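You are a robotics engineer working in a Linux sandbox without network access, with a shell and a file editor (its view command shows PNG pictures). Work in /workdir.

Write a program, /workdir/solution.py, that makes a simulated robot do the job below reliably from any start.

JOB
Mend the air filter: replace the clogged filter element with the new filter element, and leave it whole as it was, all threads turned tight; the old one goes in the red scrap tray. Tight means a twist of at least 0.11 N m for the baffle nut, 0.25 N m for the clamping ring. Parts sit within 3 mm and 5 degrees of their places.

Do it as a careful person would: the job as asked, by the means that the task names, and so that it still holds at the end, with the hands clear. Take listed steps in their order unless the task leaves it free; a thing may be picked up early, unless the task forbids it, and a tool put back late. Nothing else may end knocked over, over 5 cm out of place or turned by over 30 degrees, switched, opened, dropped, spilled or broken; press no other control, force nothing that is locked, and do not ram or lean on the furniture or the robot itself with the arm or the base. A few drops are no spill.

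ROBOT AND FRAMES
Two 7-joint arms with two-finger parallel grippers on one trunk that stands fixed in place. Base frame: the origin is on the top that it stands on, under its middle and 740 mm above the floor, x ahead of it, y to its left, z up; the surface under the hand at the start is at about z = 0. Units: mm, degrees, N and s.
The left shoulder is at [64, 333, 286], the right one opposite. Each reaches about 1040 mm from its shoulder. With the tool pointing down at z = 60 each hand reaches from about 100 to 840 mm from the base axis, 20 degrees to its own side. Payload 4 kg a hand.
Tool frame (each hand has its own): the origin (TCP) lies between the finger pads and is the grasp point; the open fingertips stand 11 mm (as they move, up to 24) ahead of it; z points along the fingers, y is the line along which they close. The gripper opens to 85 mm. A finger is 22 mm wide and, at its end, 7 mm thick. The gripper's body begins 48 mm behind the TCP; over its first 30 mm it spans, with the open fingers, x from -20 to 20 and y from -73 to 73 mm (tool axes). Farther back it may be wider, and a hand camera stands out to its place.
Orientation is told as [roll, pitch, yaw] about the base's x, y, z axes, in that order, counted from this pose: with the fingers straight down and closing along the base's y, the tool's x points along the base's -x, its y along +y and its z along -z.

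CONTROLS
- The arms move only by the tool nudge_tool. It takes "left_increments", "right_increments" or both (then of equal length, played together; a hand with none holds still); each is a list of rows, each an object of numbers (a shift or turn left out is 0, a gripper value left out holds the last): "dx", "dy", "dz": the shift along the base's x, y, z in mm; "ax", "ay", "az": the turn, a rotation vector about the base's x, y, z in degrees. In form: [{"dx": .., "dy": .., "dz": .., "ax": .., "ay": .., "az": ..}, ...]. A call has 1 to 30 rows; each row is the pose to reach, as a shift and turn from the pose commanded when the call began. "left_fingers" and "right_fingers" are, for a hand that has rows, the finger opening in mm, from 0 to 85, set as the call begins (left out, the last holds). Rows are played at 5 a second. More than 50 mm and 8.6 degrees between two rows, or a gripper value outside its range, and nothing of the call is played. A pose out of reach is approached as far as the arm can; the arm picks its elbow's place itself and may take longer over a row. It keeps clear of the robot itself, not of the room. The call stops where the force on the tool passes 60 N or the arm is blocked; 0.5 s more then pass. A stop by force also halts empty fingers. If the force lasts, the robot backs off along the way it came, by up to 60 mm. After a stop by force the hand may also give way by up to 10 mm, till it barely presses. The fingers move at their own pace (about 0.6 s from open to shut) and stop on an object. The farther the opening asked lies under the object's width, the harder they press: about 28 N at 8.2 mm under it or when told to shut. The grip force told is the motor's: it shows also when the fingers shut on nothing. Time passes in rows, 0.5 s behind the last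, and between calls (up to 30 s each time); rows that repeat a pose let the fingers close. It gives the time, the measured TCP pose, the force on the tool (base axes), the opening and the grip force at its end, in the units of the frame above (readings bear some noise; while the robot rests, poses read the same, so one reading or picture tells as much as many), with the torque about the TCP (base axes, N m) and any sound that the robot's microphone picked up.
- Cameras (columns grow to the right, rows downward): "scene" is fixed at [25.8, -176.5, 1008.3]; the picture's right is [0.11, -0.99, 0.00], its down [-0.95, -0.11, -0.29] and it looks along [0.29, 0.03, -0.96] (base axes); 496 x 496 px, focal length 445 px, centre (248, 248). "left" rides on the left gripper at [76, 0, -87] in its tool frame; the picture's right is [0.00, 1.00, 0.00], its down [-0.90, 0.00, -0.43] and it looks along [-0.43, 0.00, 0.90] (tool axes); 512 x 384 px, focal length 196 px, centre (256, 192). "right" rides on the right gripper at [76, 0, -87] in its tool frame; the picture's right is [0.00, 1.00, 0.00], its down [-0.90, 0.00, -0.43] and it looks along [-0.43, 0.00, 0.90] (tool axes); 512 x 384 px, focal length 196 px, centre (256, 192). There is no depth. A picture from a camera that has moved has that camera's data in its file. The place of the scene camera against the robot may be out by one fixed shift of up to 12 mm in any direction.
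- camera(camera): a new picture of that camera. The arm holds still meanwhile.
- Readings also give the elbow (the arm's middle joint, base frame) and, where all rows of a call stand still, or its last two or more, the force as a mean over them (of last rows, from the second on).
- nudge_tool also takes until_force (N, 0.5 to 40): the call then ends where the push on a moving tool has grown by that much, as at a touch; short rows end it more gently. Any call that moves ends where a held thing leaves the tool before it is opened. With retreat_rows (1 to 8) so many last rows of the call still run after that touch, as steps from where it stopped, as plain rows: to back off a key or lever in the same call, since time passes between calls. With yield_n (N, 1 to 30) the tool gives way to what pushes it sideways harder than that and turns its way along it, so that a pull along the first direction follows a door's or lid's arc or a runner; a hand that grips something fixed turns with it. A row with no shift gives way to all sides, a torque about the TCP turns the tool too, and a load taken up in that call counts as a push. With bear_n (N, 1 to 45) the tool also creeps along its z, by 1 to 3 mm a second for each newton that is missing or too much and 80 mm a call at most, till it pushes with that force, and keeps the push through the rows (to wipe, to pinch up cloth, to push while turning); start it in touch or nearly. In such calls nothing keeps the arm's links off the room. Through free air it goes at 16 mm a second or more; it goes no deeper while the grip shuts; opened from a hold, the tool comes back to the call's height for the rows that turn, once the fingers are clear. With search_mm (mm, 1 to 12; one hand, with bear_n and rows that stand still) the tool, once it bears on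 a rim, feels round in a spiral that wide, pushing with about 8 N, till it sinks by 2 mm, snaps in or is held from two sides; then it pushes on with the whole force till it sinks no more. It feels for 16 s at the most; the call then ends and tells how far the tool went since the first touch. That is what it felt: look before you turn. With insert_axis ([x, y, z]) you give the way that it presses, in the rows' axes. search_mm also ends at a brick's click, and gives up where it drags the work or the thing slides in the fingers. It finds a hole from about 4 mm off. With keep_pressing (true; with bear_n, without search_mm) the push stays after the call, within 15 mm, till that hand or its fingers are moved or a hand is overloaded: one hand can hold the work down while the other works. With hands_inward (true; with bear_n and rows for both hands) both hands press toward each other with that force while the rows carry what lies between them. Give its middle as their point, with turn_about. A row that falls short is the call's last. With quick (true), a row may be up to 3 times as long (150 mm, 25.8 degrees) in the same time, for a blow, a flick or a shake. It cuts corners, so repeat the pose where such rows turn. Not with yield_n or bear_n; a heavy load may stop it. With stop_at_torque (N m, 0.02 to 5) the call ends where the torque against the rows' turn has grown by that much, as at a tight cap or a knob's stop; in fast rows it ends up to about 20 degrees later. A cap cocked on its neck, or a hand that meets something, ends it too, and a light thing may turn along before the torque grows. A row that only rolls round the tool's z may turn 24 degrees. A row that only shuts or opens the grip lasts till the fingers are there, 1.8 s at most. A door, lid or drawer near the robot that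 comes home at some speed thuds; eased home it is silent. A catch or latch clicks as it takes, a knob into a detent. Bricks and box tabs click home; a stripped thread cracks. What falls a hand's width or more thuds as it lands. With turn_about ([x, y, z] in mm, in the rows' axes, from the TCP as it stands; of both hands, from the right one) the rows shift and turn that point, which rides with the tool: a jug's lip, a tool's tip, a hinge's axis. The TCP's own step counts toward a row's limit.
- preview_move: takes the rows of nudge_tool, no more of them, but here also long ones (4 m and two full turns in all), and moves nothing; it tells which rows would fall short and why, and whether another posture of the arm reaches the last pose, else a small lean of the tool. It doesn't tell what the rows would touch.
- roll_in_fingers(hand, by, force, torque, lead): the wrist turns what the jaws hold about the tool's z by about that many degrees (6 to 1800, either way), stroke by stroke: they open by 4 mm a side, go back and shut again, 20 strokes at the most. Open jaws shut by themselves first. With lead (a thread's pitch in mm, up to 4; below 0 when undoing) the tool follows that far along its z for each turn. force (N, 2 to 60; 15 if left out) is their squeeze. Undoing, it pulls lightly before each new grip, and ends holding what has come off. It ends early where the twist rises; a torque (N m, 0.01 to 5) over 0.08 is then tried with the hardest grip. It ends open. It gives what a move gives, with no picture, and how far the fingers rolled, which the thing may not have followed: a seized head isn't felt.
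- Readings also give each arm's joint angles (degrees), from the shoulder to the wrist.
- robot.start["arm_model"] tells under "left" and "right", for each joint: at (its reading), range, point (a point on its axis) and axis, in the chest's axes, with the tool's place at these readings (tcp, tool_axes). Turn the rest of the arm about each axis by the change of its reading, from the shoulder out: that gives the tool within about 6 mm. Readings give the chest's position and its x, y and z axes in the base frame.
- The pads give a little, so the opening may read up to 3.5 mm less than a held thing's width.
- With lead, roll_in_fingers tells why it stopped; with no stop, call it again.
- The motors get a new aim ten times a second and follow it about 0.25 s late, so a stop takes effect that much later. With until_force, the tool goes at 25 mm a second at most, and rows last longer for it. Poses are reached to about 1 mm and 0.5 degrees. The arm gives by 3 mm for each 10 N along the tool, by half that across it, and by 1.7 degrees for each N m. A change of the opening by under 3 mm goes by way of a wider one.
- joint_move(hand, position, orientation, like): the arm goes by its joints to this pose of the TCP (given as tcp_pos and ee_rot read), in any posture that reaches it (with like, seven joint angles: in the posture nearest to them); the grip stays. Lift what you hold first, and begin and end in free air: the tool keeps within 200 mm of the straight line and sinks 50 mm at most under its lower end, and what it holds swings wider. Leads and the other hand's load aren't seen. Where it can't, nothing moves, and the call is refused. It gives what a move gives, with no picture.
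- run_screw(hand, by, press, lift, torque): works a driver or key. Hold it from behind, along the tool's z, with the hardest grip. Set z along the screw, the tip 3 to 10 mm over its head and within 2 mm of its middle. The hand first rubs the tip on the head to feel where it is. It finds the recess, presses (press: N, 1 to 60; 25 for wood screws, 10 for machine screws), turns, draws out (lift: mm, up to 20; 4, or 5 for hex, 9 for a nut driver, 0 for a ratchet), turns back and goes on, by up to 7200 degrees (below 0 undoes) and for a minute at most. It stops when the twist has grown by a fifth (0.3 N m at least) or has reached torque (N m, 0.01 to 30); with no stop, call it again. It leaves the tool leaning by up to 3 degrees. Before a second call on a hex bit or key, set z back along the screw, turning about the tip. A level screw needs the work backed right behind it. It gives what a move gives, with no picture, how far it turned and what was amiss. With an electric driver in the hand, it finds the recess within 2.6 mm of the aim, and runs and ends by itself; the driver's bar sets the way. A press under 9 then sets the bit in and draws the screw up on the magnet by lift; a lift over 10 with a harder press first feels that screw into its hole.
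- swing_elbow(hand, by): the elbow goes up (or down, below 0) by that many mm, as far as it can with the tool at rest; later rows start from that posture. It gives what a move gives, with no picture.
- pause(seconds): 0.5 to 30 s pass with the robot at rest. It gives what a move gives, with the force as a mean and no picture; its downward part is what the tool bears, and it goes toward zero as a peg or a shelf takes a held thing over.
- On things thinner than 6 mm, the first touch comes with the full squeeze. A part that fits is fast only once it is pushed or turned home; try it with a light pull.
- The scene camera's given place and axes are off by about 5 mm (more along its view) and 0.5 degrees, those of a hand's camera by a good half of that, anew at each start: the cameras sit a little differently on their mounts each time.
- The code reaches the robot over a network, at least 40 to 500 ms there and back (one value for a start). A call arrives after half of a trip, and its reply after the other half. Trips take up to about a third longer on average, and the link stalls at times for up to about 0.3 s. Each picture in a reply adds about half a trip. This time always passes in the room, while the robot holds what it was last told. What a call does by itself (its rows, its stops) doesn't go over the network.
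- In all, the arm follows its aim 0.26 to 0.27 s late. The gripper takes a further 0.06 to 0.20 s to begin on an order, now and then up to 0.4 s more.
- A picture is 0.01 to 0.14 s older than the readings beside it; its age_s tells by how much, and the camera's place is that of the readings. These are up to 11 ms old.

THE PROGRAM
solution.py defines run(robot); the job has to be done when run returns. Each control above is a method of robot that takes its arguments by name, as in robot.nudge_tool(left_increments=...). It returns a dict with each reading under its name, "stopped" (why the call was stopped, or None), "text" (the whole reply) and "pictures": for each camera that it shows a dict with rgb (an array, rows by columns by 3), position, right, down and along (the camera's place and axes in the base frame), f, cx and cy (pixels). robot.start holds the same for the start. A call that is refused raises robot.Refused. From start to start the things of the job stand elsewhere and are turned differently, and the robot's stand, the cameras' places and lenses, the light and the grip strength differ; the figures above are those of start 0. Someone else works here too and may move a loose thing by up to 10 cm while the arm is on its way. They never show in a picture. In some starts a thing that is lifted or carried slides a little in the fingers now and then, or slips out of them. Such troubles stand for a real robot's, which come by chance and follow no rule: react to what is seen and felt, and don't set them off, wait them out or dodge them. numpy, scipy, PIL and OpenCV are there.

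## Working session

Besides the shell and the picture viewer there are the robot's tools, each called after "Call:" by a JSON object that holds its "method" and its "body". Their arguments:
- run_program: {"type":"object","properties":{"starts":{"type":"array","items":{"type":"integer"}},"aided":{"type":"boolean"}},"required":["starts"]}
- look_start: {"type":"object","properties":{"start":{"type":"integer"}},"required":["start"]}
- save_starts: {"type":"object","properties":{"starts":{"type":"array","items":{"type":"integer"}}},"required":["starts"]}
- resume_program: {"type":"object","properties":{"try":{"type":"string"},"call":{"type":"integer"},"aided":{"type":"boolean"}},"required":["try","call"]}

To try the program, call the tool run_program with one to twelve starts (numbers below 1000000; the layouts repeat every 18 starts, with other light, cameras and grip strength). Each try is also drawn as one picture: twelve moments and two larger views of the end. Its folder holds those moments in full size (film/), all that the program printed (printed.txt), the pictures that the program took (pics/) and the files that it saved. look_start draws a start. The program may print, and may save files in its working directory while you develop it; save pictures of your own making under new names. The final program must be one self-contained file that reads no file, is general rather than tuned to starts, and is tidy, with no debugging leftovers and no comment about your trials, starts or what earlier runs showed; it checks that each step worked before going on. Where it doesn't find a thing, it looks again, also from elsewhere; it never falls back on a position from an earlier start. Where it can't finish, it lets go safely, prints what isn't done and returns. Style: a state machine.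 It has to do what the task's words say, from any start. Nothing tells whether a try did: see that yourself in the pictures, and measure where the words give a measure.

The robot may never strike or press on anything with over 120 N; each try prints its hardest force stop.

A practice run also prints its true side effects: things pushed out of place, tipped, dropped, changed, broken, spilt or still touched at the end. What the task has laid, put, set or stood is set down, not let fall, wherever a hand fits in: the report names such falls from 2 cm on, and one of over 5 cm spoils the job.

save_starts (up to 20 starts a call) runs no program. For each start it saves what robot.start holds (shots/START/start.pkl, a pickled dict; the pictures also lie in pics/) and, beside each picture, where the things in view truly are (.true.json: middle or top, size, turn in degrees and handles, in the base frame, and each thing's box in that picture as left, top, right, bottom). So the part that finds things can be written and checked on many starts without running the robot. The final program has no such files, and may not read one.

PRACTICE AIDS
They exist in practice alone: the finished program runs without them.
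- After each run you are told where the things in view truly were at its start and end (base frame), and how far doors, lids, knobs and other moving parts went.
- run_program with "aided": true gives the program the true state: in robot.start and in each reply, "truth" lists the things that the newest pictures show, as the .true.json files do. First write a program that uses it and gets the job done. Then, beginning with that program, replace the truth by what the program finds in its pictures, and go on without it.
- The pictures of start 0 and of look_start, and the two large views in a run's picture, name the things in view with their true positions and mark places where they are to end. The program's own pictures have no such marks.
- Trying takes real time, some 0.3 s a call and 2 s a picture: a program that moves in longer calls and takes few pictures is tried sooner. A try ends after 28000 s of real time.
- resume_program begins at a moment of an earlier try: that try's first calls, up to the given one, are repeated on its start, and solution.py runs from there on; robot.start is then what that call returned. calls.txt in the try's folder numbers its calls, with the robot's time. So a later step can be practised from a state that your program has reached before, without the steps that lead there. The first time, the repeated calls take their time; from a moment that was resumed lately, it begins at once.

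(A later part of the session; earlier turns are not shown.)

```bash
cd /workdir; sed -n 420,860p solution.py
```

```text
                moved = own @ turned(UP * values[2]).T + flat(values) + UP * kind * values[11]
                gaps.append(((view.project(moved) - pixels) * normals).sum(axis=1) + values[9 + kind])
            return np.concatenate(gaps + [values[3:] * [0.4, 0.4, 0.4, 4.0, 4.0, 4.0, 1.0, 1.0, 0.5]])

        state = least_squares(misses, state, loss="soft_l1", f_scale=0.3).x
    nipples = sum(len(pixels) >= 4 for _, kind, _, _, pixels in traces if kind == 1)
    if nipples < 3 or (np.abs(misses(state)) < 1.0).sum() < 60 * len(views):
        raise Trouble("the views of the filter do not agree")
    return Sighting(PLATE, flat(state), state[2]), state[3:9]


# ---------------------------------------------------------------- moving a hand

ARM_GIVE = 0.3      # mm for each N along the tool


@dataclass(frozen=True)
class Pose:
    """The TCP, the turn about the vertical, and the lean about the fingers' closing line."""
    at: np.ndarray
    yaw: float
    tilt: float = 0.0

    def axes(self):
        return turned(UP * self.yaw) @ turned([0.0, self.tilt, 0.0]) @ np.diag([-1.0, 1.0, -1.0])

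    def raised(self, by):
        return replace(self, at=self.at + UP * by)

    def level(self, height):
        return replace(self, at=flat(self.at) + UP * height)

    def numbers(self):
        return np.r_[self.at, self.yaw, self.tilt]


def between(start, end, step=45.0, turn=8.0):
    """Evenly spaced poses after start, up to end."""
    change = end.numbers() - start.numbers()
    count = max(1, math.ceil(max(np.linalg.norm(change[:3]) / step, math.hypot(*change[3:]) / turn) - 1e-6))
    rows = start.numbers() + np.outer(np.arange(1, count + 1) / count, change)
    return [Pose(row[:3], row[3], row[4]) for row in rows]


class Hand:
    def __init__(self, robot, side):
        self.robot, self.side = robot, side
        self.reply = robot.start
        self.aim = Pose(self.read("tcp_pos"), self.read("ee_rot")[2], self.read("ee_rot")[1])
        self.opening = float(self.read("width"))
        joints = np.array(robot.start["arm_model"][side]["point"]) + robot.start["chest position"]
        self.shoulder = np.r_[joints[0, :2], joints[1, 2]]

    def read(self, name):
        return np.array(self.reply[f"{self.side}_{name}"], float)

    def measured(self):
        _, tilt, yaw = self.read("ee_rot")
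        return Pose(self.read("tcp_pos"), self.aim.yaw + wrap(yaw - self.aim.yaw), tilt)

    def twist(self, axis):
        """How hard the hand turns what it holds clockwise, about the upright through this point."""
        lever = (self.read("tcp_pos") - axis) / 1000.0
        return float((self.read("ft_torque") + np.cross(lever, self.read("force")))[2])

    def _rows(self, poses):
        rows, turn = [], np.zeros(3)
        for pose in poses:
            short = Rotation.from_matrix(pose.axes() @ self.aim.axes().T).as_rotvec(degrees=True)
            long = short - 360.0 * short / max(np.linalg.norm(short), 1.0)
            turn = long if np.linalg.norm(long - turn) < np.linalg.norm(short - turn) else short
            rows.append(self._row(pose.at - self.aim.at, turn))
        return rows

    @staticmethod
    def _row(shift, turn):
        return dict(zip(("dx", "dy", "dz", "ax", "ay", "az"), map(float, np.r_[shift, turn])))

    def _nudge(self, rows, **options):
        self.reply = self.robot.nudge_tool(**{f"{self.side}_increments": rows}, **options)

    def play(self, poses, fingers=None, **options):
        """Runs through the poses. True if a touch or twist that was asked for ended it."""
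        if fingers is not None:
            self.opening = options[f"{self.side}_fingers"] = float(fingers)
        poses = list(poses)
        while poses:
            count = 1
            while count < min(30, len(poses)) and abs(poses[count].yaw - self.aim.yaw) < 165.0:
                count += 1
            batch, poses = poses[:count], poses[count:]
            self._nudge(self._rows(batch), **options)
            stop = self.reply["stopped"]
            if stop or "out of reach" in self.reply["text"]:
                self.aim = self._got_to(batch) if stop and "asked" in stop else self.measured()
                if stop and "asked" in stop:
                    return True
                raise Trouble(stop or "a pose was out of the arm's reach")
            self.aim = batch[-1]
        return False

    def _got_to(self, poses):
        line = [pose for start, end in zip([self.aim] + poses, poses) for pose in between(start, end, 0.2, 0.2)]
        yaw = self.read("ee_rot")[2]
        return min(line, key=lambda pose: math.hypot(np.linalg.norm(pose.at - self.read("tcp_pos")),
                                                     wrap(pose.yaw - yaw)))

    def go(self, pose, step=45.0, turn=8.0, rest=0, **options):
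        return self.play(between(self.aim, pose, step, turn) + [pose] * rest, **options)

    def can_follow(self, poses):
        """Whether the arm gets through these poses without meeting a limit or the robot itself."""
        for scale in (1.0, 1.5, 2.2, 3.3, 5.0):
            line = [pose for pair in zip([self.aim] + poses, poses) for pose in between(*pair, 60 * scale, 15 * scale)]
            if len(line) <= 30:
                break
        try:
            reply = self.robot.preview_move(**{f"{self.side}_increments": self._rows(line)})
        except self.robot.Refused:
            return False
        return "fall short" not in reply["text"]

    def jump(self, pose, like):
        """Goes by the joints, for a change of the wrist's posture."""
        try:
            self.reply = self.robot.joint_move(hand=self.side, position=[float(v) for v in pose.at],
                                               orientation=[0.0, float(pose.tilt), float(wrap(pose.yaw))],
                                               like=[float(v) for v in like])
        except self.robot.Refused as refusal:
            raise Trouble(str(refusal)) from None
        self.aim = pose
        if self.reply["stopped"]:
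            self.aim = self.measured()
            raise Trouble(self.reply["stopped"])

    def settle(self, within=0.8, tries=4):
        """Trims the commanded pose until the measured one is where it was meant to be."""
        for _ in range(tries):
            shift = self.aim.at - self.read("tcp_pos")
            axes = Rotation.from_euler("xyz", self.read("ee_rot"), degrees=True).as_matrix() @ np.diag([-1, 1, -1])
            turn = Rotation.from_matrix(self.aim.axes() @ axes.T).as_rotvec(degrees=True)
            if math.hypot(*shift[:2]) < within and abs(shift[2]) < 1.2 and np.linalg.norm(turn) < 0.7:
                return
            self._nudge([self._row(0.7 * np.clip(shift, -5, 5), 0.7 * np.clip(turn, -3, 3))] * 2)
            if self.reply["stopped"]:
                self.aim = self.measured()
                raise Trouble(self.reply["stopped"])

    def fingers(self, opening, rest=3):
        """Sets the fingers and gives the width that they come to."""
        self.play([self.aim] * rest, fingers=opening)
        return float(self.read("width"))

    def feel(self, width, force):
        """Presses down and feels round in a spiral for the hole or the seat, and then eases off."""
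        self._nudge(self._rows([self.aim] * 3), bear_n=force, search_mm=width, insert_axis=[0.0, 0.0, -1.0])
        self._nudge([self._row(UP * ARM_GIVE * max(0.0, self.read("force")[2]), np.zeros(3))] * 2)
        self.aim = replace(self.aim, at=self.read("tcp_pos"))


# ---------------------------------------------------------------- room to move

CELL = 5.0
GRID = (120, 130, 52)
PAD_AHEAD, PAD_HALF = 12.0, 11.0


class Bench:
    """How high the strange things on the bench may be: what was never seen as bare wood counts as solid."""

    def __init__(self, plate, views, known):
        self.corner = plate.at - [280.0, 280.0, 0.0]
        cells = np.moveaxis(np.indices(GRID, np.float32), 0, -1) * CELL + self.corner.astype(np.float32)
        votes = np.zeros(GRID, np.uint8)
        for view in views:
            bare = (view.material("bare") > 0.5) | view.mask(known + plate.bodies(), grow=3)
            bare &= ~view.mask(tower(plate.at, plate.yaw), grow=3) & (view.clear > 0)
            votes += view.sample(bare.astype(np.float32), view.project(cells)) > 0.9
        free = votes >= 2
        self.clutter = np.where(free.any(axis=2), free.argmax(axis=2), GRID[2]) * CELL
        self.clutter[self._footprint(placed([block(55.0, 75.0, 0.0, 0.0)], plate.at, plate.yaw)[0])] = 0.0

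    def _footprint(self, body):
        image = np.zeros(GRID[:2], np.uint8)
        corners = ((body - self.corner)[:, 1::-1] / CELL * 16).astype(np.int32)
        cv2.fillConvexPoly(image, cv2.convexHull(corners), 1, shift=4)
        return image > 0

    def heights(self, bodies):
        heights = self.clutter.copy()
        for body in bodies:
            under = self._footprint(body)
            heights[under] = np.maximum(heights[under], body[:, 2].max())
        return heights

    def cluttered(self, thing):
        return (self.clutter[self._footprint(np.vstack(thing.bodies()))] > 0.0).mean() > 0.5


class Space:
    """The distance from any point to the nearest obstacle."""

    def __init__(self, bench, bodies):
        self.corner = bench.corner
        self.heights = bench.heights(bodies)
        self.distance = ndimage.distance_transform_edt(np.arange(GRID[2]) * CELL >= self.heights[..., None]) * CELL

    def gaps(self, balls):
        """The free room round each ball, given as rows of x, y, z and radius."""
        where = (balls[:, :3] - self.corner).T / CELL
        return ndimage.map_coordinates(self.distance, where, order=1, mode="nearest") - CELL / 2.0 - balls[:, 3]

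    def crowding(self, balls):
        """A cost that grows as the balls come near things or down to the bench's top."""
        gaps = np.minimum(self.gaps(balls), 8.0 * (balls[:, 2] - balls[:, 3]))
        return float((np.maximum(0.0, 16.0 - gaps) ** 2).sum() / 16.0)

    def pinched(self, pose, opening):
        """Whether an obstacle stands between the open pads."""
        line = np.linspace([0.0, -opening / 2.0, PAD_AHEAD], [0.0, opening / 2.0, PAD_AHEAD], 21)
        return self.gaps(np.c_[line @ pose.axes().T + pose.at, np.zeros(len(line))]).min() < 0.0


def hand_balls(pose, opening):
    """Fingers, knuckles, wrist and camera as balls."""
    half = opening / 2.0
    balls = [[80.0, 0.0, -97.0, 30.0], [0.0, 0.0, -105.0, 42.0], [0.0, 0.0, -150.0, 44.0],
             [0.0, 0.0, -210.0, 48.0], [0.0, 0.0, -270.0, 48.0]]
    for side in (-1.0, 1.0):
        balls += [[0.0, side * (half + 15.0), -26.0, 14.0], [0.0, side * (half / 2.0 + 32.0), -56.0, 22.0]]
        balls += [[x, side * (half + 3.5), z, 5.0] for x in (-6.0, 6.0) for z in (18.0, 0.0)]
    balls = np.array(balls)
    return np.c_[balls[:, :3] @ pose.axes().T + pose.at, balls[:, 3]]


def overhang(lean):
    """How far a pad's corner stands out from its middle when the pad leans."""
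    return PAD_HALF * (abs(math.cos(math.radians(lean))) + abs(math.sin(math.radians(lean))))


def gripping(seen, yaw, tilt=0.0):
    """The pose in which the pads take a part that rests as seen."""
    _, closing, along = Pose(seen.at, yaw, tilt).axes().T
    across = math.degrees(math.acos(np.clip(-along @ seen.axis(), -1.0, 1.0)))
    pads = seen.foot() + seen.axis() * (seen.shape.pad - PAD_HALF + overhang(across))
    pads -= closing * (closing @ (pads - seen.at))
    pads[2] = max(pads[2], seen.at[2] + overhang(tilt) + 2.0)
    return Pose(pads - PAD_AHEAD * along, yaw, tilt)


class Hold:
    """A part as it lies in the fingers, in the tool's frame."""

    def __init__(self, part, pose, width):
        self.part, self.tilt, self.width = part, pose.tilt, width
        ends = [part.seen.foot() + share * part.height() * part.seen.axis() for share in (0.5, 0.0, 1.0)]
        points = (np.vstack([ends] + [body[::6] for body in part.seen.bodies()]) - pose.at) @ pose.axes()
        self.points = points - [0.0, points[0, 1], 0.0]

    def over(self, spot, yaw, tilt):
        """The pose in which the part, or else the fingertips, just come down on a spot."""
        axes = Pose(spot, yaw, tilt).axes()
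        points = self.points @ axes.T
        lowest = min(points[:, 2].min(), PAD_AHEAD * axes[2, 2] - overhang(tilt))
        return Pose(spot - flat(points[0]) - UP * lowest, yaw, tilt)

    def balls(self, pose):
        """The hand and the part, with room for the part to slide down."""
        points = self.points @ pose.axes().T + pose.at - 5.0 * UP
        return np.r_[hand_balls(pose, self.width), np.c_[points, np.zeros(len(points))]]


# ---------------------------------------------------------------- looking, carrying and setting down

WRIST_BEHIND, ARM_REACH = 309.5, 727.0
TILTS = (0.0, 8.0, -8.0, 16.0, -16.0, 24.0, -24.0, 32.0, -32.0)
TURNING_TILTS = (-36.0, -28.0, -20.0, 0.0, 46.0, 54.0, 62.0)
VIEWPOINTS = ((0.0, 0.0), (55.0, 0.0), (110.0, 0.0), (110.0, 24.0), (165.0, 24.0))    # how far back, and the lean
HOVER = 46.0
SURE = 0.55
TOO_CROWDED = 250.0


def righting_tilts(part, pose):
    """Leans of the hand that bring a fallen part, taken in this pose, to its next way of resting, the best first."""
    if part.seen.endwise(pose.yaw):
        return []
    lean = part.seen.shape.lean
    goal = max(shape.lean for shape in (part.shape,) + FALLEN[part.shape] if shape.lean < lean - 30.0)
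    forward = abs(wrap(pose.yaw - part.seen.yaw)) > 90.0 if part.seen.shape.period else pose.tilt <= 0.0
    tilts = [pose.tilt + (1.0 if forward else -1.0) * (lean - goal - short) for short in (0.0, 11.0, 22.0)]
    return [tilt for tilt in tilts if TURNING_TILTS[0] - 1.0 <= tilt <= TURNING_TILTS[-1] + 1.0]


class Worker:
    """The left hand and what it knows of the bench."""

    def __init__(self, robot):
        self.robot = robot
        self.hand, self.other = Hand(robot, "left"), Hand(robot, "right")
        self.mount = np.zeros(6)
        self.plate = self.tray = self.bench = None
        self.held = self.awkward = None
        self.tried = []
        self.stack = Part("bowl with its guard and ring", STACK, STACK_SEAT, 62.0, 70.0)
        self.nut = Part("baffle nut", NUT, NUT_SEAT, 42.0, 30.0)
        self.old = Part("clogged element", OLD_ELEMENT, ELEMENT_SEAT, 44.0, 62.0)
        self.new = Part("new element", NEW_ELEMENT, ELEMENT_SEAT, 44.0, 62.0, place="bench")
        self.parts = (self.stack, self.nut, self.old, self.new)

    # -- what is where

    def seat(self, part):
        return self.plate.at + UP * part.seat

    def put(self, part, place, foot=None):
        part.place = place
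        if foot is not None:
            part.seen = Sighting(part.shape, np.array(foot))

    def things(self, without=()):
        """The bodies of the filter and of the parts that stand about. A stray part may be on the filter too."""
        bodies = placed(HEAD_BODIES, self.plate.at, self.plate.yaw)
        for part in self.parts:
            if part not in without and part.place != "hand" and part.seen:
                bodies += part.seen.bodies()
                if part.place == "astray":
                    bodies += placed(part.shape.bodies, self.seat(part))
        return bodies

    def space(self, without=()):
        bodies = self.things(without) + placed([drum(68.0, 0.0, 400.0)], flat(self.other.shoulder))
        if self.tray:
            bodies += placed(TRAY_WALLS, self.tray.at, self.tray.yaw)
        return Space(self.bench, bodies)

    # -- choosing poses and ways

    def facing(self, point):
        """The yaw at which the wrist is in the middle of its range, for work at this point."""
        return bearing(self.hand.shoulder - point)

    def beside(self, point):
        """The point, moved off the other arm's shoulder until a hand has room to turn over it."""
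        away = flat(point - self.other.shoulder)
        return point + away * max(0.0, 195.0 / np.linalg.norm(away) - 1.0)

    def yaws(self, point):
        return self.facing(point) + np.arange(-150.0, 151.0, 15.0)

    def in_reach(self, pose):
        return np.linalg.norm(pose.at - WRIST_BEHIND * pose.axes()[:, 2] - self.hand.shoulder) < ARM_REACH

    def balls(self, pose):
        return self.held.balls(pose) if self.held else hand_balls(pose, self.hand.opening)

    def ways(self, start, goal, space):
        """Ways up, across and down to goal, as lists of poses with their cost, the best first."""
        middle = self.beside(self.plate.at + 100.0 * heading(self.facing(self.plate.at) - 30.0))
        found = []
        for height in np.arange(min(start.at[2], goal.at[2]), max(260.0, start.at[2] + 1.0), 15.0):
            ends = [pose.level(max(height, pose.at[2])) for pose in (start, goal)]
            for index, pose in enumerate((start, goal)):
                while not self.in_reach(ends[index]) and ends[index].at[2] > pose.at[2] + 5.0:
                    ends[index] = ends[index].raised(-5.0)
            hub = [replace(pose, at=middle + UP * height) for pose in (start, goal)]
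            for extra, corners in ((0.0, ends), (25.0, [ends[0], *hub, ends[1]])):
                line = [pose for pair in zip(corners, corners[1:]) for pose in between(*pair, 15.0, 12.0)]
                if all(self.in_reach(pose) for pose in line[:-1]):
                    cost = 4.0 * max(space.crowding(self.balls(pose)) for pose in line) + extra + 0.05 * height
                    found.append((cost, corners + [goal]))
        return [way for _, way in sorted(found, key=lambda entry: entry[0])]

    def way_to(self, goal, space, then=()):
        """The best way to goal that the arm can follow, and from there through the poses in then."""
        ways = self.ways(self.hand.aim, goal, space)
        direct, roundabout = ([way for way in ways if len(way) == size][:1] for size in (3, 5))
        for way in sorted(direct + roundabout, key=lambda way: [id(other) for other in ways].index(id(way))):
            if self.hand.can_follow(way + list(then)):
                return way
        return None

    def follow(self, way):
        corners = [self.hand.aim] + way
        step = 30.0 if self.held else 45.0
        self.hand.play([pose for pair in zip(corners, corners[1:]) for pose in between(*pair, step)] + [way[-1]])
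        self.check_held()

    def travel(self, goal):
        way = self.way_to(goal, self.space())
        if way is None:
            raise NoWay("the arm finds no clear way")
        self.follow(way)

    def rise_for(self, part, foot):
        return part.lift if apart(foot, self.plate.at) < 5.0 else HOVER

    def ranked(self, poses, part, space, rise):
        """Those of the poses at a part that are in reach, with their cost, the best first."""
        found = []
        for pose in poses:
            if self.in_reach(pose) and self.in_reach(pose.raised(rise)):
                cost = sum(space.crowding(hand_balls(pose.raised(up), part.opening)) for up in (0.0, rise))
                cost += 60.0 * sum(np.linalg.norm(pose.numbers() - old.numbers()) < 8.0 for old in self.tried)
                found.append((cost + 0.015 * abs(pose.yaw - self.hand.aim.yaw), pose))
        return sorted((entry for entry in found if entry[0] < TOO_CROWDED), key=lambda entry: entry[0])

    def takes(self, part, tilt, space):
        """Poses for taking a part with this lean of the hand; one that lies is taken square to its axis."""
        seen, yaws = part.seen, self.yaws(part.seen.at)
        if seen.shape.period:
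            square = wrap(seen.yaw) + np.arange(-360.0, 361.0, seen.shape.period / 2.0)
            yaws = [yaw for yaw in square if yaws[0] - 8.0 < yaw < yaws[-1] + 8.0]
        found = self.ranked([gripping(seen, yaw, tilt) for yaw in yaws], part, space, self.rise_for(part, seen.at))
        found = [(cost + 150.0 * space.pinched(pose, part.opening), pose) for cost, pose in found]
        return sorted(found, key=lambda entry: entry[0])

    def puts(self, hold, targets, tilt, space, yaws=None):
        """Poses for leaving a held part, each with its cost and its target, the best first."""
        found = []
        for rank, target in enumerate(targets):
            poses = [hold.over(target, yaw, tilt) for yaw in (self.yaws(target) if yaws is None else yaws)]
            found += [(cost + 4.0 * rank, pose, target) for cost, pose in
                      self.ranked(poses, hold.part, space, self.rise_for(hold.part, target))[:4]]
        return sorted(found, key=lambda entry: entry[0])

    def grasps(self, part, targets, tilts=TILTS):
        """Poses for taking a part that also let it be put at one of the targets, the best first."""
        space, found = self.space(without=(part,)), []
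        for tilt in tilts:
            takes = self.takes(part, tilt, space)[:4]
            puts = takes and self.puts(Hold(part, takes[0][1], part.seen.shape.width), targets, tilt, space)
            if puts:
                found += [(cost + puts[0][0] + 0.6 * abs(tilt), pose) for cost, pose in takes]
        return [pose for _, pose in sorted(found, key=lambda entry: entry[0])]

    def turning_grasps(self, part, space):
        """Poses for taking a fallen part, with their cost. Those from which the hand can right it come first."""
        found = []
        for tilt in TURNING_TILTS:
            for cost, pose in self.takes(part, tilt, space)[:4]:
```

```bash
cd /workdir; sed -n 860,1230p solution.py
```

```text
            for cost, pose in self.takes(part, tilt, space)[:4]:
                choices = len(righting_tilts(part, pose))
                if choices or tilt == 0.0:
                    found.append((cost + (90.0, 30.0, 10.0, 0.0)[choices] + 0.2 * abs(tilt), pose))
        return sorted(found, key=lambda entry: entry[0])

    def handy_lies(self, part):
        """Ways to lay the held, fallen part in which the hand can then take it for righting, the best first."""
        space, found = self.space(), []
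        for spot, turn in product(self.free_spots(part), np.linspace(-78.0, 78.0, 7)):
            lie = Sighting(part.seen.shape, spot, self.facing(spot) + turn)
            found += [(cost, pose, lie) for cost, pose in self.turning_grasps(replace(part, seen=lie), space)[:1]
                      if pose.tilt]
        for _, pose, lie in sorted(found, key=lambda entry: entry[0])[:12]:
            if self.way_to(pose.raised(HOVER), space, then=[pose.raised(-4.0)]):
                yield lie

    def free_spots(self, part):
        """Bare places on the bench near the filter with room for the hand, the best first."""
        space = self.space(without=(part,))
        ticks = np.arange(-230.0, 231.0, 10.0)
        spots = np.array([self.plate.at + [x, y, 0.0] for x in ticks for y in ticks])
        room = space.gaps(np.c_[spots, np.full(len(spots), part.seen.shape.radius())])
        merit = np.minimum(room, 60.0) - 0.12 * np.linalg.norm(spots - self.plate.at, axis=1)
        found = []
        for index in np.argsort(-merit):
            spot = spots[index]
            if room[index] > 10.0 and all(apart(spot, other) > 35.0 for _, other in found):
                poses = [gripping(Sighting(part.shape, spot), yaw) for yaw in self.yaws(spot)]
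                found += [(cost - merit[index], spot) for cost, _ in self.ranked(poses, part, space, 130.0)[:1]]
            if len(found) == 8:
                break
        if not found:
            raise Trouble(f"there is no room to set the {part.name} down")
        return [spot for _, spot in sorted(found, key=lambda entry: entry[0])]

    # -- looking

    def look(self):
        picture = self.robot.camera(camera="left")["pictures"]["left"]
        return View(picture, 0.0 if self.held else float(self.hand.read("width")), self.mount)

    def views_of(self, point):
        """Pictures of a point's surroundings, each from another side."""
        space, used = self.space(), []
        for _ in range(5):
            found = []
            for yaw, (back, tilt), height in product(self.yaws(point)[::2], VIEWPOINTS, (150.0, 205.0)):
                pose = Pose(flat(point) + back * heading(yaw) + UP * height, yaw, tilt)
                if self.in_reach(pose):
                    eye = pose.at + pose.axes() @ [76.0, 0.0, -87.0]
                    sight = np.linspace(point + UP * 20.0, eye, 12)[3:]
                    cost = 4.0 * space.crowding(self.balls(pose)) + space.crowding(np.c_[sight, np.full(9, 8.0)])
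                    cost += 0.02 * (np.linalg.norm(pose.at - self.hand.aim.at) + abs(yaw - self.hand.aim.yaw))
                    cost += 0.05 * abs(back - 55.0) + 0.4 * tilt + sum(max(0.0, 70.0 - abs(yaw - old)) for old in used)
                    found.append((cost, pose))
            for _, pose in sorted(found, key=lambda entry: entry[0])[:12]:
                way = self.way_to(pose, space)
                if way:
                    self.follow(way)
                    used.append(pose.yaw)
                    yield self.look()
                    break

    def level_at(self, point):
        """The height of what lies under a point: the tray's floor, the filter's plate, or the bench."""
        for thing, half, level in ((self.tray, [52.0, 42.0], TRAY_FLOOR), (self.plate, [40.0, 60.0], PLATE_TOP)):
            if np.all(np.abs((point - thing.at) @ turned(UP * thing.yaw))[:2] < half):
                return level
        return 0.0

    def spot(self, view, part, near, span):
        """The part, if this picture shows it resting near a place."""
        others, near = self.things(without=(part,)), flat(near) + UP * self.level_at(near)
        fits = [fit(view, replace(part.seen, at=near), others)] + search(view, part.shapes(), near, span, others)
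        for found in sorted(fits, key=lambda found: 0.05 * bool(found.shape.lean) - found.score)[:6]:
            level = self.level_at(found.at)
            if found.score > SURE and level != found.at[2]:
                found = fit(view, replace(found, at=flat(found.at) + UP * level), others)
            if found.score > SURE and not self.bench.cluttered(found):
                if found.shape.period == 180.0:
                    found.yaw = self.facing(found.at) + wrap(2.0 * (found.yaw - self.facing(found.at))) / 2.0
                return found
        return None

    def still_there(self, view, part):
        """Where to grip a part that a close look shows in its known place, else None."""
        if part.seen.shape.lean:
            found = fit(view, part.seen, self.things(without=(part,)))
            return part.seen if found.score > SURE / 2.0 and apart(found.at, part.seen.at) < 6.0 else None
        found = self.spot(view, part, part.seen.at, 25.0)
        return found if found and apart(found.at, part.seen.at) < 5.0 else None

    def sight(self, part, near, looks):
        """Looks for a part round a place, from one side after another until it is seen."""
        for view in islice(self.views_of(near), looks):
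            found = self.spot(view, part, near, 130.0) or self.spot(view, part, self.plate.at, 260.0)
            if found:
                part.seen = found
                return True
        return False

    def locate(self, part):
        if not self.sight(part, part.seen.at, 4):
            self.put(part, "astray")
            raise Trouble(f"the {part.name} is not to be seen")

    def spot_tray(self, view):
        """The tray, if this picture shows it in its known place or moved from there."""
        others = self.things()
        fits = [fit(view, self.tray, others)] + search(view, [TRAY], self.tray.at, 150.0, others, count=2)
        found = max(fits, key=lambda found: found.score)
        return found if found.score > SURE else None

    def locate_tray(self):
        for view in self.views_of(self.tray.at):
            found = self.spot_tray(view)
            if found:
                self.tray = found
                return
        raise Trouble("the scrap tray is not to be seen")

    def in_tray(self, part):
        """Whether a part's place is within the tray, as a new look shows the tray."""
        self.locate_tray()
        return self.level_at(part.seen.at) == TRAY_FLOOR

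    # -- taking and leaving

    def slipped(self):
        return self.hand.read("width") < min(self.held.width, self.held.part.seen.shape.width) - 5.0

    def check_held(self):
        if self.held and self.slipped():
            raise Trouble(f"the {self.held.part.name} slipped out of the fingers")

    def go_over(self, part, poses):
        """Brings the open hand over a part, and gives the first of the poses that the arm can take."""
        self.hand.fingers(part.opening, rest=1)
        space, rise = self.space(), self.rise_for(part, part.seen.at)
        for pose in poses[:14]:
            way = self.way_to(pose.raised(HOVER), space, then=[pose.raised(-3.0), pose.raised(rise)])
            if way:
                self.tried.append(pose)
                self.follow(way)
                return pose
        raise NoWay(f"the hand cannot get at the {part.name}")

    def close_on(self, part, pose):
        """Goes down round a part and grips it. A fallen one is gripped higher if the plate is under a fingertip."""
        shape = part.seen.shape
        self.hand.settle()
        if self.hand.go(pose, step=5.0, rest=1, until_force=6.0):
            if not shape.lean or self.hand.read("tcp_pos")[2] - pose.at[2] > PLATE_TOP + 1.0:
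                raise Trouble(f"the fingers met something on their way down to the {part.name}")
            self.hand.go(self.hand.aim.raised(2.0), rest=1)
        self.hand.settle()
        width = part.height() if part.seen.endwise(pose.yaw) else shape.width
        if not width - 3.0 < self.hand.fingers(max(0.0, shape.width - 12.0)) < width + shape.spare:
            raise Trouble(f"the fingers did not close on the {part.name}")

    def take_from_bench(self, part, choose):
        """Picks a part up in one of the poses that choose gives. A last look shows whether it has been moved."""
        for _ in range(5):
            self.locate(part)
            self.awkward = part
            pose = self.go_over(part, choose())
            self.awkward = None
            view = self.look()
            found = self.still_there(view, part)
            if found:
                part.seen = found
                pose = gripping(found, pose.yaw, pose.tilt)
                self.hand.go(pose.raised(HOVER), rest=1)
                self.close_on(part, pose)
                if not self.lift(part, HOVER):
                    raise Trouble(f"the {part.name} does not come away from the bench")
                return pose
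            part.seen = self.spot(view, part, part.seen.at, 130.0) or part.seen
        self.put(part, "astray")
        raise Trouble(f"the {part.name} does not stay where it is seen")

    def take_from_filter(self, part, targets, tilts=TILTS):
        """Lifts a part off the filter. False if it holds fast."""
        self.close_on(part, self.go_over(part, self.grasps(part, targets, tilts)))
        return self.lift(part, part.lift)

    def is_fast(self, pull=5.0):
        """Whether what the fingers grip holds against a light pull upward."""
        start, height = self.hand.aim, self.hand.read("tcp_pos")[2]
        stopped = self.hand.go(start.raised(pull), step=1.0, rest=2, until_force=6.0)
        fast = stopped or self.hand.read("tcp_pos")[2] - height < pull / 2.0
        self.hand.go(start.raised(0.0 if fast else 1.5), step=3.0)
        return fast

    def lift(self, part, rise):
        """Raises a gripped part, gently at first. False if it holds fast."""
        start, before = self.hand.aim, part.place
        self.held = Hold(part, replace(start, at=self.hand.read("tcp_pos")), float(self.hand.read("width")))
        self.put(part, "hand")
        if self.hand.go(start.raised(10.0), step=2.0, until_force=9.0):
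            self.held = None
            self.put(part, before)
            self.hand.go(start, step=3.0)
            return False
        self.tried = []
        self.hand.go(start.raised(rise), step=10.0, rest=1)
        self.check_held()
        return True

    def bring_over(self, targets, yaws=None, tilts=None):
        """Carries the held part to above the first target that suits, and gives the pose for leaving it there."""
        part, space = self.held.part, self.space()
        for tilt in [self.held.tilt] if tilts is None else tilts:
            for _, pose, target in self.puts(self.held, targets, tilt, space, yaws)[:14]:
                way = self.way_to(pose.raised(self.rise_for(part, target)), space, then=[pose.raised(-4.0)])
                if way:
                    self.follow(way)
                    return pose, target
        raise NoWay(f"the arm finds no way to carry the {part.name}")

    def lower(self, pose, early=14.0):
        """Lowers the held part until it bears, and tells how far over the pose that was."""
        self.hand.settle()
        if not self.hand.go(pose.raised(early), step=5.0, until_force=4.0):
            if not self.hand.go(pose.raised(-8.0), step=1.5, until_force=3.0):
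                raise Trouble(f"nothing bears the {self.held.part.name}")
        self.check_held()
        return float(self.hand.read("tcp_pos")[2] - pose.at[2])

    def seat_held(self, pose, early):
        """Lowers the held part on to the filter, feeling for its seat if it bears too soon."""
        if self.lower(pose, early) > 2.5:
            self.hand.feel(3.0, 6.0)
            self.check_held()
        if self.hand.read("tcp_pos")[2] - pose.at[2] > early - 3.0 or apart(self.hand.aim.at, pose.at) > 6.0:
            raise Trouble(f"the {self.held.part.name} does not go down to its seat")

    def let_go(self, place, foot):
        part, self.held = self.held.part, None
        self.put(part, place, foot)
        self.hand.fingers(part.opening)
        self.hand.go(self.hand.aim.raised(HOVER), step=10.0, rest=2)

    def set_down(self, spots=None, yaws=None, tilts=None):
        """Leaves the held part on a bare place of the bench. How it came to rest is yet to be seen."""
        part = self.held.part
        spots = spots or self.free_spots(part)
        while spots:
            pose, spot = self.bring_over(spots, yaws, tilts)
            if self.lower(pose) < 13.0:
                self.let_go("astray", spot)
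                return
            self.hand.go(pose.raised(HOVER + 25.0), step=10.0)
            spots = [other for other in spots if apart(other, spot) > 50.0]
        raise Trouble(f"there is no room to set the {part.name} down")

    def park(self):
        """Sets the held part down, and sees that it stands where it was left."""
        part = self.held.part
        upright = part.seen.shape is part.shape
        self.set_down()
        found = upright and fit(self.look(), part.seen, self.things(without=(part,)))
        if found and found.score > SURE and apart(found.at, part.seen.at) < 8.0:
            self.put(part, "bench", found.at)


# ---------------------------------------------------------------- the job

RING_TILT, RING_HEIGHT, RING_WIDTH, RING_PITCH = 62.0, 78.0, 59.0, 2.0
RING_STROKE = (-63.0, 2.0)
NUT_STROKES, NUT_PITCH = ((15.0, 155.0), (25.0, 135.0), (40.0, 120.0)), 1.0
THREAD_LENGTH = 6.5
RING_TWIST, NUT_TWIST = 0.25, 0.11
TWIST_AIM, TWIST_LEAST = 1.8, 1.25      # times the twist that counts as tight
SIDE_POSTURE = (50.0, -8.0, 122.0, 41.0, -60.0, 5.0)
RESTING_POSTURE = (-72.0, 11.0, 10.0, 71.0, -2.0, 97.0, -143.0)
ATTEMPTS, MOST_STEPS = 5, 70

# Where the survey looks from: toward the shoulder and to its right from the filter, the height, and the turn.
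SURVEY = ((130.0, 70.0, 330.0, -83.0), (110.0, 40.0, 300.0, 0.0), (30.0, 0.0, 205.0, 0.0), (20.0, 0.0, 205.0, 77.0),
          (20.0, 0.0, 205.0, 152.0), (130.0, 10.0, 300.0, 110.0), (150.0, 170.0, 330.0, 75.0))
FURTHER_SURVEY = ((60.0, 80.0, 215.0, 30.0), (60.0, 60.0, 215.0, -60.0), (70.0, 0.0, 215.0, -130.0),
                  (110.0, -60.0, 215.0, -30.0), (110.0, -60.0, 215.0, 50.0))


class Job(Worker):
    """The state machine. Each state does one step and checks it; the next follows from where the parts then are."""

    def __init__(self, robot):
        super().__init__(robot)
        self.failures = []
        self.upright_posture = self.stroke = None
        self.at_side = self.twisted = False
        self.ring_rise = self.nut_rise = 0.0
        self.ring_free = self.ring_tight = self.nut_tight = False

    def run(self):
        state = self.next_state()
        for _ in range(MOST_STEPS):
            if state is None:
                break
            try:
                state()
                state = self.next_state()
            except (Trouble, self.robot.Refused, ValueError) as trouble:
                print(f"{state.__name__}: {trouble}")
                self.failures.append(state.__name__)
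                self.twisted |= isinstance(trouble, NoWay) and self.upright_posture is not None
                state = self.recover if self.failures.count(state.__name__) < ATTEMPTS else None
        self.finish()

    def next_state(self):
        if self.bench is None:
            return self.survey
        if self.stray():
            return self.retrieve
        if self.twisted:
            return self.untwist
        if self.awkward:
            return self.move_awkward
        if self.fallen():
            return self.stand_up
        if self.old.place not in ("tray", "gone"):
            if self.stack.place == "filter":
                return self.remove_stack if self.ring_free else self.undo_ring
            return self.remove_nut if self.nut.place == "filter" else self.scrap_old
        if self.new.place != "filter":
            return self.fit_new
        if not self.nut_tight:
            return self.tighten_nut if self.nut.place == "filter" else self.start_nut
        if not self.ring_tight:
            return self.tighten_ring if self.stack.place == "filter" else self.fit_stack
        return None

    def stray(self):
        return next((part for part in self.parts if part.place == "astray"), None)

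    def fallen(self):
        return next((part for part in (self.stack, self.nut, self.new)
                     if part.place == "bench" and part.seen.shape.lean), None)

    def finish(self):
        """Leaves the hand empty and clear, and tells what isn't done."""
        left = [words for done, words in ((self.old.place == "tray", "the clogged element is not in the scrap tray"),
                                          (self.new.place == "filter", "the new element is not in the filter"),
                                          (self.nut_tight, "the baffle nut has not been tightened on it"),
                                          (self.ring_tight, "the clamping ring has not been tightened again"))
                if not done]
        if left or self.at_side:
            for step in (self.recover, self.put_down_here, self.withdraw):
                try:
                    step()
                except (Trouble, self.robot.Refused, ValueError) as trouble:
                    print(f"{step.__name__}: {trouble}")
        print("Not done: " + "; ".join(left) + "." if left else "The filter is mended.")

    def put_down_here(self):
        if self.held:
            self.hand.go(self.hand.aim.level(10.0), step=5.0, until_force=4.0)
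            self.let_go("astray", flat(self.hand.aim.at))

    def withdraw(self):
        if self.bench and not self.at_side and not self.held:
            self.travel(self.over_filter())

    # -- survey

    def survey(self):
        """Finds the filter, the tray and the new element, and learns where the bench is bare."""
        self.swing_other_arm_aside()
```

```bash
cd /workdir; sed -n 1230,1590p solution.py
```

```text
        self.swing_other_arm_aside()
        rough = self.sight_filter()
        views = list(self.views_round(rough, SURVEY))
        plate = find_filter(views, rough.at, 60.0)
        if plate is None or len(views) < 4:
            raise Trouble("the filter is not to be seen from close by")
        self.plate, self.mount = calibrate(views, plate)
        for part in (self.stack, self.nut, self.old):
            self.put(part, "filter", self.seat(part))
        self.tray = self.new.seen = None
        self.find_loose_things(views)
        further = self.views_round(self.plate, FURTHER_SURVEY)
        while not (self.tray and self.new.seen):
            views.append(next(further, None))
            if views[-1] is None:
                raise Trouble(f"the {'new element' if self.tray else 'scrap tray'} is not to be seen")
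            self.find_loose_things(views[-1:])
        self.bench = Bench(self.plate, views, self.tray.bodies() + self.new.seen.bodies())

    def swing_other_arm_aside(self):
        """Takes the right hand and its elbow out of the left arm's way."""
        aside = Pose(self.other.shoulder + [70.0, -390.0, 145.0], -45.0)
        self.other.go(aside)
        with suppress(Trouble):
            self.other.jump(aside, RESTING_POSTURE)

    def sight_filter(self):
        """The filter's rough place, from the fixed camera or else from the hand's as it goes along the bench."""
        middle, span, plate = np.array([350.0, 0.0, 0.0]), 600.0, None
        if len(self.failures) % 2 == 0:
            plate = find_filter([View(self.robot.camera(camera="scene")["pictures"]["scene"])], middle, span)
        for y, yaw in product((-120.0, 60.0, 240.0), (90.0, 0.0)):
            pose = Pose(np.array([300.0, y, 350.0]), yaw)
            if plate is None and self.hand.can_follow([pose]):
                self.hand.go(pose, rest=1)
                plate = find_filter([self.look()], middle, span)
        if plate is None:
            raise Trouble("the filter is not to be seen")
        return plate

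    def views_round(self, plate, viewpoints):
        facing = self.facing(plate.at)
        for near, aside, height, turn in viewpoints:
            point = self.beside(plate.at + near * heading(facing) + aside * heading(facing - 90.0))
            pose = Pose(point + UP * height, facing + turn)
            if self.hand.can_follow([pose]):
                self.hand.go(pose, rest=2, fingers=85.0)
                yield self.look()

    def find_loose_things(self, views):
        def best(shape):
            found = [found for view in views for found in search(view, [shape], self.plate.at, 260.0, self.things())]
            return max((one for one in found if one.score > SURE), key=lambda one: one.score, default=None)

        self.tray, self.new.seen = self.tray or best(TRAY), self.new.seen or best(NEW_ELEMENT)

    # -- either thread

    def wring(self, pose_at, start, end, tight):
        """Turns a gripped, seated part on in small steps, reading the twist. True if it is then tight."""
        readings, most = [], 0.0
        for turn in np.arange(start - 2.0, end, -2.0):
            self.hand.go(pose_at(turn))
            readings.append(self.hand.twist(self.plate.at))
            most = max(most, sum(readings[-4:]) / 4.0)
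            if most > TWIST_AIM * tight:
                break
        print(f"Turned with {most:.2f} N m; {tight} N m is tight.")
        return most > TWIST_LEAST * tight

    # -- the clamping ring, which the hand takes from the side

    def at_ring(self, turn, back=5.0, up=0.0):
        yaw = self.facing(self.plate.at) + turn
        return Pose(self.plate.at + back * heading(yaw) + UP * (RING_HEIGHT + self.ring_rise + up), yaw, RING_TILT)

    def over_filter(self):
        facing = self.facing(self.plate.at)
        return Pose(self.beside(self.plate.at + 60.0 * heading(facing)) + UP * 230.0, facing - 15.0)

    def reach_for_ring(self):
        self.travel(self.over_filter())
        self.hand.fingers(85.0, rest=1)
        if self.upright_posture is None:
            self.upright_posture = self.hand.read("joint angles")
        entry = self.at_ring(-23.0, 90.0, 125.0)
        wrist = entry.at - WRIST_BEHIND * entry.axes()[:, 2]
        self.at_side = True
        self.hand.jump(entry, (-bearing(wrist - self.hand.shoulder),) + SIDE_POSTURE)
        self.hand.go(self.at_ring(-23.0, 70.0, 32.0), step=30.0, rest=1)
        self.hand.settle(1.0)
        if self.hand.go(self.at_ring(-23.0), step=5.0, rest=1, until_force=8.0):
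            raise Trouble("the fingers met something on their way to the ring")
        self.hand.settle(1.0)

    def leave_ring(self):
        if self.hand.aim.at[2] < RING_HEIGHT + 80.0:
            self.hand.fingers(80.0)
            if apart(self.hand.aim.at, self.plate.at) < 20.0:
                self.swing_round_ring(-23.0)
            self.hand.go(self.at_ring(-23.0, 70.0, 32.0), step=20.0, fingers=85.0)
            self.hand.go(self.at_ring(-23.0, 90.0, 150.0))
        self.hand.jump(self.over_filter(), self.upright_posture)
        self.at_side = False

    def swing_round_ring(self, turn, step=8.0, up=0.0, wait=0, **options):
        start = self.hand.aim.yaw - self.facing(self.plate.at)
        turns = np.linspace(start, turn, max(1, math.ceil(abs(turn - start) / step)) + 1)[1:]
        return self.hand.play([self.hand.aim] * wait + [self.at_ring(value, up=up) for value in turns], **options)

    def grip_ring(self, turn):
        self.swing_round_ring(turn, step=8.3, wait=3, fingers=75.0)
        if abs(self.hand.fingers(RING_WIDTH - 10.0, rest=1) - RING_WIDTH) > 3.5:
            raise Trouble("the fingers did not close on the ring")

    def unscrew_ring(self):
        low, high = RING_STROKE
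        for _ in range(26):
            self.grip_ring(low)
            self.ring_rise = min(THREAD_LENGTH, self.ring_rise + RING_PITCH * (high - low) / 360.0)
            self.swing_round_ring(high)
            if self.ring_rise > THREAD_LENGTH - 1.2 and not self.is_fast():
                return
        raise Trouble("the ring does not come off its thread")

    def undo_ring(self):
        self.reach_for_ring()
        self.unscrew_ring()
        self.ring_free = True
        self.leave_ring()

    def tighten_ring(self):
        self.reach_for_ring()
        low, high = RING_STROKE
        for _ in range(30):
            self.grip_ring(high)
            start, step = self.hand.aim.yaw, 8.0 if self.ring_rise > 1.9 else 5.0
            stiff = self.swing_round_ring(low, step, up=-0.75, stop_at_torque=0.25)
            gained = start - self.hand.aim.yaw
            self.ring_rise = max(0.0, self.ring_rise - RING_PITCH * gained / 360.0)
            if stiff and self.ring_rise < 2.2:
                self.grip_ring(high)
                self.ring_tight = self.wring(self.at_ring, high, low, RING_TWIST)
                if self.ring_tight:
                    self.leave_ring()
                    return
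            elif stiff and gained < 20.0:
                self.unscrew_ring()
                self.put(self.stack, "astray")
                raise Trouble("the ring went on askew")
        raise Trouble("the ring does not come tight")

    # -- the baffle nut, which the hand takes from above

    def at_nut(self, turn, up=0.0):
        seen = Sighting(NUT, self.seat(self.nut) + UP * (self.nut_rise + up))
        return gripping(seen, self.facing(self.plate.at) + turn)

    def nut_stroke(self):
        """The longest stroke on the nut for which the arm has room."""
        for low, high in NUT_STROKES:
            if self.way_to(self.at_nut(low, HOVER), self.space(), then=[self.at_nut(low), self.at_nut(high)]):
                return low, high
        raise NoWay("the hand has no room to turn the baffle nut")

    def reach_for_nut(self, turn):
        self.hand.fingers(self.nut.opening, rest=1)
        self.travel(self.at_nut(turn, HOVER))
        self.close_on(self.nut, self.at_nut(turn))

    def grip_nut(self, turn):
        start = replace(self.at_nut(turn), yaw=self.hand.aim.yaw)
        self.hand.play([start] * 3 + between(start, self.at_nut(turn), turn=23.5), fingers=36.0)
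        if abs(self.hand.fingers(NUT.width - 12.0, rest=1) - NUT.width) > 3.0:
            raise Trouble("the fingers did not close on the baffle nut")

    def unscrew_nut(self):
        """Turns the gripped nut off its thread and lifts it."""
        low, high = self.stroke
        for _ in range(int(3200.0 / (high - low))):
            self.nut_rise = min(THREAD_LENGTH, self.nut_rise + NUT_PITCH * (high - low) / 360.0)
            self.hand.go(self.at_nut(high), turn=8.5 if self.nut_rise < 0.5 else 20.0, rest=1)
            self.put(self.nut, "filter", self.seat(self.nut) + UP * self.nut_rise)
            if self.nut_rise > THREAD_LENGTH - 1.2 and self.lift(self.nut, self.nut.lift - self.nut_rise):
                return
            self.grip_nut(low)
        raise Trouble("the baffle nut does not come off its thread")

    def remove_nut(self):
        self.stroke = self.stroke or self.nut_stroke()
        self.reach_for_nut(self.stroke[0])
        self.unscrew_nut()
        self.park()

    def start_nut(self):
        low, high = self.stroke
        seat = self.seat(self.nut)
        self.take_from_bench(self.nut, lambda: self.grasps(self.nut, [seat], tilts=(0.0,)))
        pose, _ = self.bring_over([seat], yaws=[self.facing(self.plate.at) + high])
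        self.seat_held(pose.raised(self.nut_rise), early=16.0)
        start = self.hand.aim
        self.hand.go(replace(start.raised(-1.2), yaw=start.yaw - (high - low)), turn=10.0, rest=1)
        if not self.is_fast():
            raise Trouble("the baffle nut does not take the thread")
        self.nut_rise -= NUT_PITCH * (high - low) / 360.0
        self.held = None
        self.put(self.nut, "filter", seat)

    def tighten_nut(self):
        low, high = self.stroke
        if np.linalg.norm(self.hand.aim.at - self.at_nut(high).at) > 10.0:
            self.reach_for_nut(high)
        for _ in range(int(3200.0 / (high - low))):
            self.grip_nut(high)
            start, turn = self.hand.aim.yaw, 20.0 if self.nut_rise > 1.4 else 10.0
            stiff = self.hand.go(self.at_nut(low, -0.75), turn=turn, stop_at_torque=0.1)
            gained = start - self.hand.aim.yaw
            self.nut_rise = max(0.0, self.nut_rise - NUT_PITCH * gained / 360.0)
            if (stiff and self.nut_rise < 2.0) or self.nut_rise == 0.0:
                self.grip_nut(high)
                self.nut_tight = self.wring(self.at_nut, high, high - 70.0, NUT_TWIST)
                if self.nut_tight:
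                    self.hand.fingers(self.nut.opening)
                    self.hand.go(self.hand.aim.raised(HOVER), step=15.0)
                    return
            elif stiff and gained < 30.0:
                self.grip_nut(low)
                self.unscrew_nut()
                raise Trouble("the baffle nut went on askew")
        raise Trouble("the baffle nut does not come tight")

    # -- the parts that are only lifted and set down

    def remove_stack(self):
        if not self.take_from_filter(self.stack, self.free_spots(self.stack)[:3]):
            self.ring_free = False
            raise Trouble("the ring still holds the bowl")
        self.park()

    def tray_spots(self):
        towards = heading(self.facing(self.tray.at))
        return [self.tray.at + UP * TRAY_FLOOR + shift * towards for shift in (0.0, 12.0)]

    def bring_over_tray(self):
        """Carries the held part over the tray, following the tray if a look shows that it has been moved."""
        for _ in range(4):
            known, target = self.tray, self.bring_over(self.tray_spots())
            found = self.spot_tray(self.look())
            if found and apart(found.at, known.at) < 7.0:
                return target
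            self.locate_tray()
            if apart(self.tray.at, known.at) < 7.0:
                return self.bring_over(self.tray_spots())
        raise Trouble("the scrap tray does not stay where it is seen")

    def scrap_old(self):
        self.locate_tray()
        if self.old.place == "bench":
            self.take_from_bench(self.old, lambda: self.grasps(self.old, self.tray_spots()))
        elif not self.take_from_filter(self.old, self.tray_spots()):
            raise Trouble("the clogged element does not come away")
        pose, spot = self.bring_over_tray()
        if self.lower(pose) > 13.0:
            raise Trouble("the clogged element does not reach the tray's floor")
        self.let_go("astray", spot)
        if not self.in_tray(self.old):
            raise Trouble("the clogged element stands beside the tray")
        self.put(self.old, "tray")

    def fit_part(self, part, landmark, proud, early):
        """Sets a part on the filter, and sees that its landmark then stands on the filter's axis."""
        seat = self.seat(part)
        self.take_from_bench(part, lambda: self.grasps(part, [seat]))
        pose, _ = self.bring_over([seat])
        self.seat_held(pose.raised(proud), early)
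        self.let_go("filter", seat)
        found = fit(self.look(), Sighting(landmark, seat))
        if found.score > SURE and apart(found.at, seat) > 3.5:
            self.put(part, "astray")
            raise Trouble(f"the {part.name} stands beside its seat")

    def fit_new(self):
        self.fit_part(self.new, NEW_ELEMENT, 0.0, 14.0)

    def fit_stack(self):
        self.fit_part(self.stack, NIPPLE, 1.4, 20.0)

    # -- when a step has gone wrong

    def recover(self):
        """Leaves the hand empty and free to move; a part that is still in it is set down."""
        if self.at_side:
            self.leave_ring()
            return
        if self.held:
            part = self.held.part
            self.hand.fingers(self.hand.opening)
            if not self.slipped() and not self.is_fast():
                self.park()
                return
            if self.slipped():
                self.put(part, "astray", flat(self.hand.aim.at))
            else:
                self.put(part, "filter", self.seat(part))
            self.held = None
        self.hand.fingers(float(np.clip(self.hand.read("width") + 20.0, 44.0, 85.0)))
        if self.in_reach(self.hand.aim.raised(20.0)):
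            self.hand.go(self.hand.aim.raised(20.0), step=10.0)

    def retrieve(self):
        """Looks for a stray part where it left the hand and then all round. If it is nowhere, it is on the filter."""
        part, facing = self.stray(), self.facing(self.plate.at)
        if part is self.old and self.failures.count("retrieve") >= 2:
            part.place, part.seen = "gone", None
            return
        ring = [self.plate.at + 170.0 * heading(facing + turn) for turn in range(0, 360, 60)]
        for near, looks in [(part.seen.at, 3)] + [(point, 1) for point in ring]:
            if self.sight(part, near, looks):
                self.put(part, "tray" if part is self.old and self.in_tray(part) else "bench")
                return
        self.put(part, "astray", self.seat(part) + UP * (self.nut_rise if part is self.nut else 0.0))
        if not self.take_from_filter(part, self.free_spots(part)[:3]):
            self.put(part, "filter")
            raise Trouble(f"the {part.name} holds fast on the filter")
        self.park()

    def untwist(self):
        """Brings the arm back to the posture in which it works from above."""
        self.twisted = False
        with suppress(NoWay):
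            self.travel(self.over_filter())
        if np.abs(self.hand.read("joint angles") - self.upright_posture).max() > 25.0:
            self.hand.go(self.hand.aim.level(max(self.hand.aim.at[2], 200.0)))
            self.hand.jump(self.over_filter(), self.upright_posture)

    def move_awkward(self):
        """Takes a part that the hand could not get at for its step in any other way, and parks it."""
        part, self.awkward = self.awkward, None
        self.take_from_bench(part, lambda: self.grasps(part, self.free_spots(part)[:3]))
        self.park()

    def stand_up(self):
        """Turns a fallen part about the fingers' closing line, or else lays it so that the next grip can."""
        part, self.twisted = self.fallen(), True
        grip = self.take_from_bench(
            part, lambda: [pose for _, pose in self.turning_grasps(part, self.space(without=(part,)))])
        with suppress(NoWay):
            self.set_down(tilts=righting_tilts(part, grip))
            return
        for lie in self.handy_lies(part):
            facing = self.facing(lie.at)
            with suppress(NoWay):
                self.set_down([lie.at], yaws=[facing + wrap(grip.yaw + lie.yaw - part.seen.yaw - facing)])
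                return
        raise Trouble(f"there is no room to stand the {part.name} up")


def run(robot):
    Job(robot).run()
```

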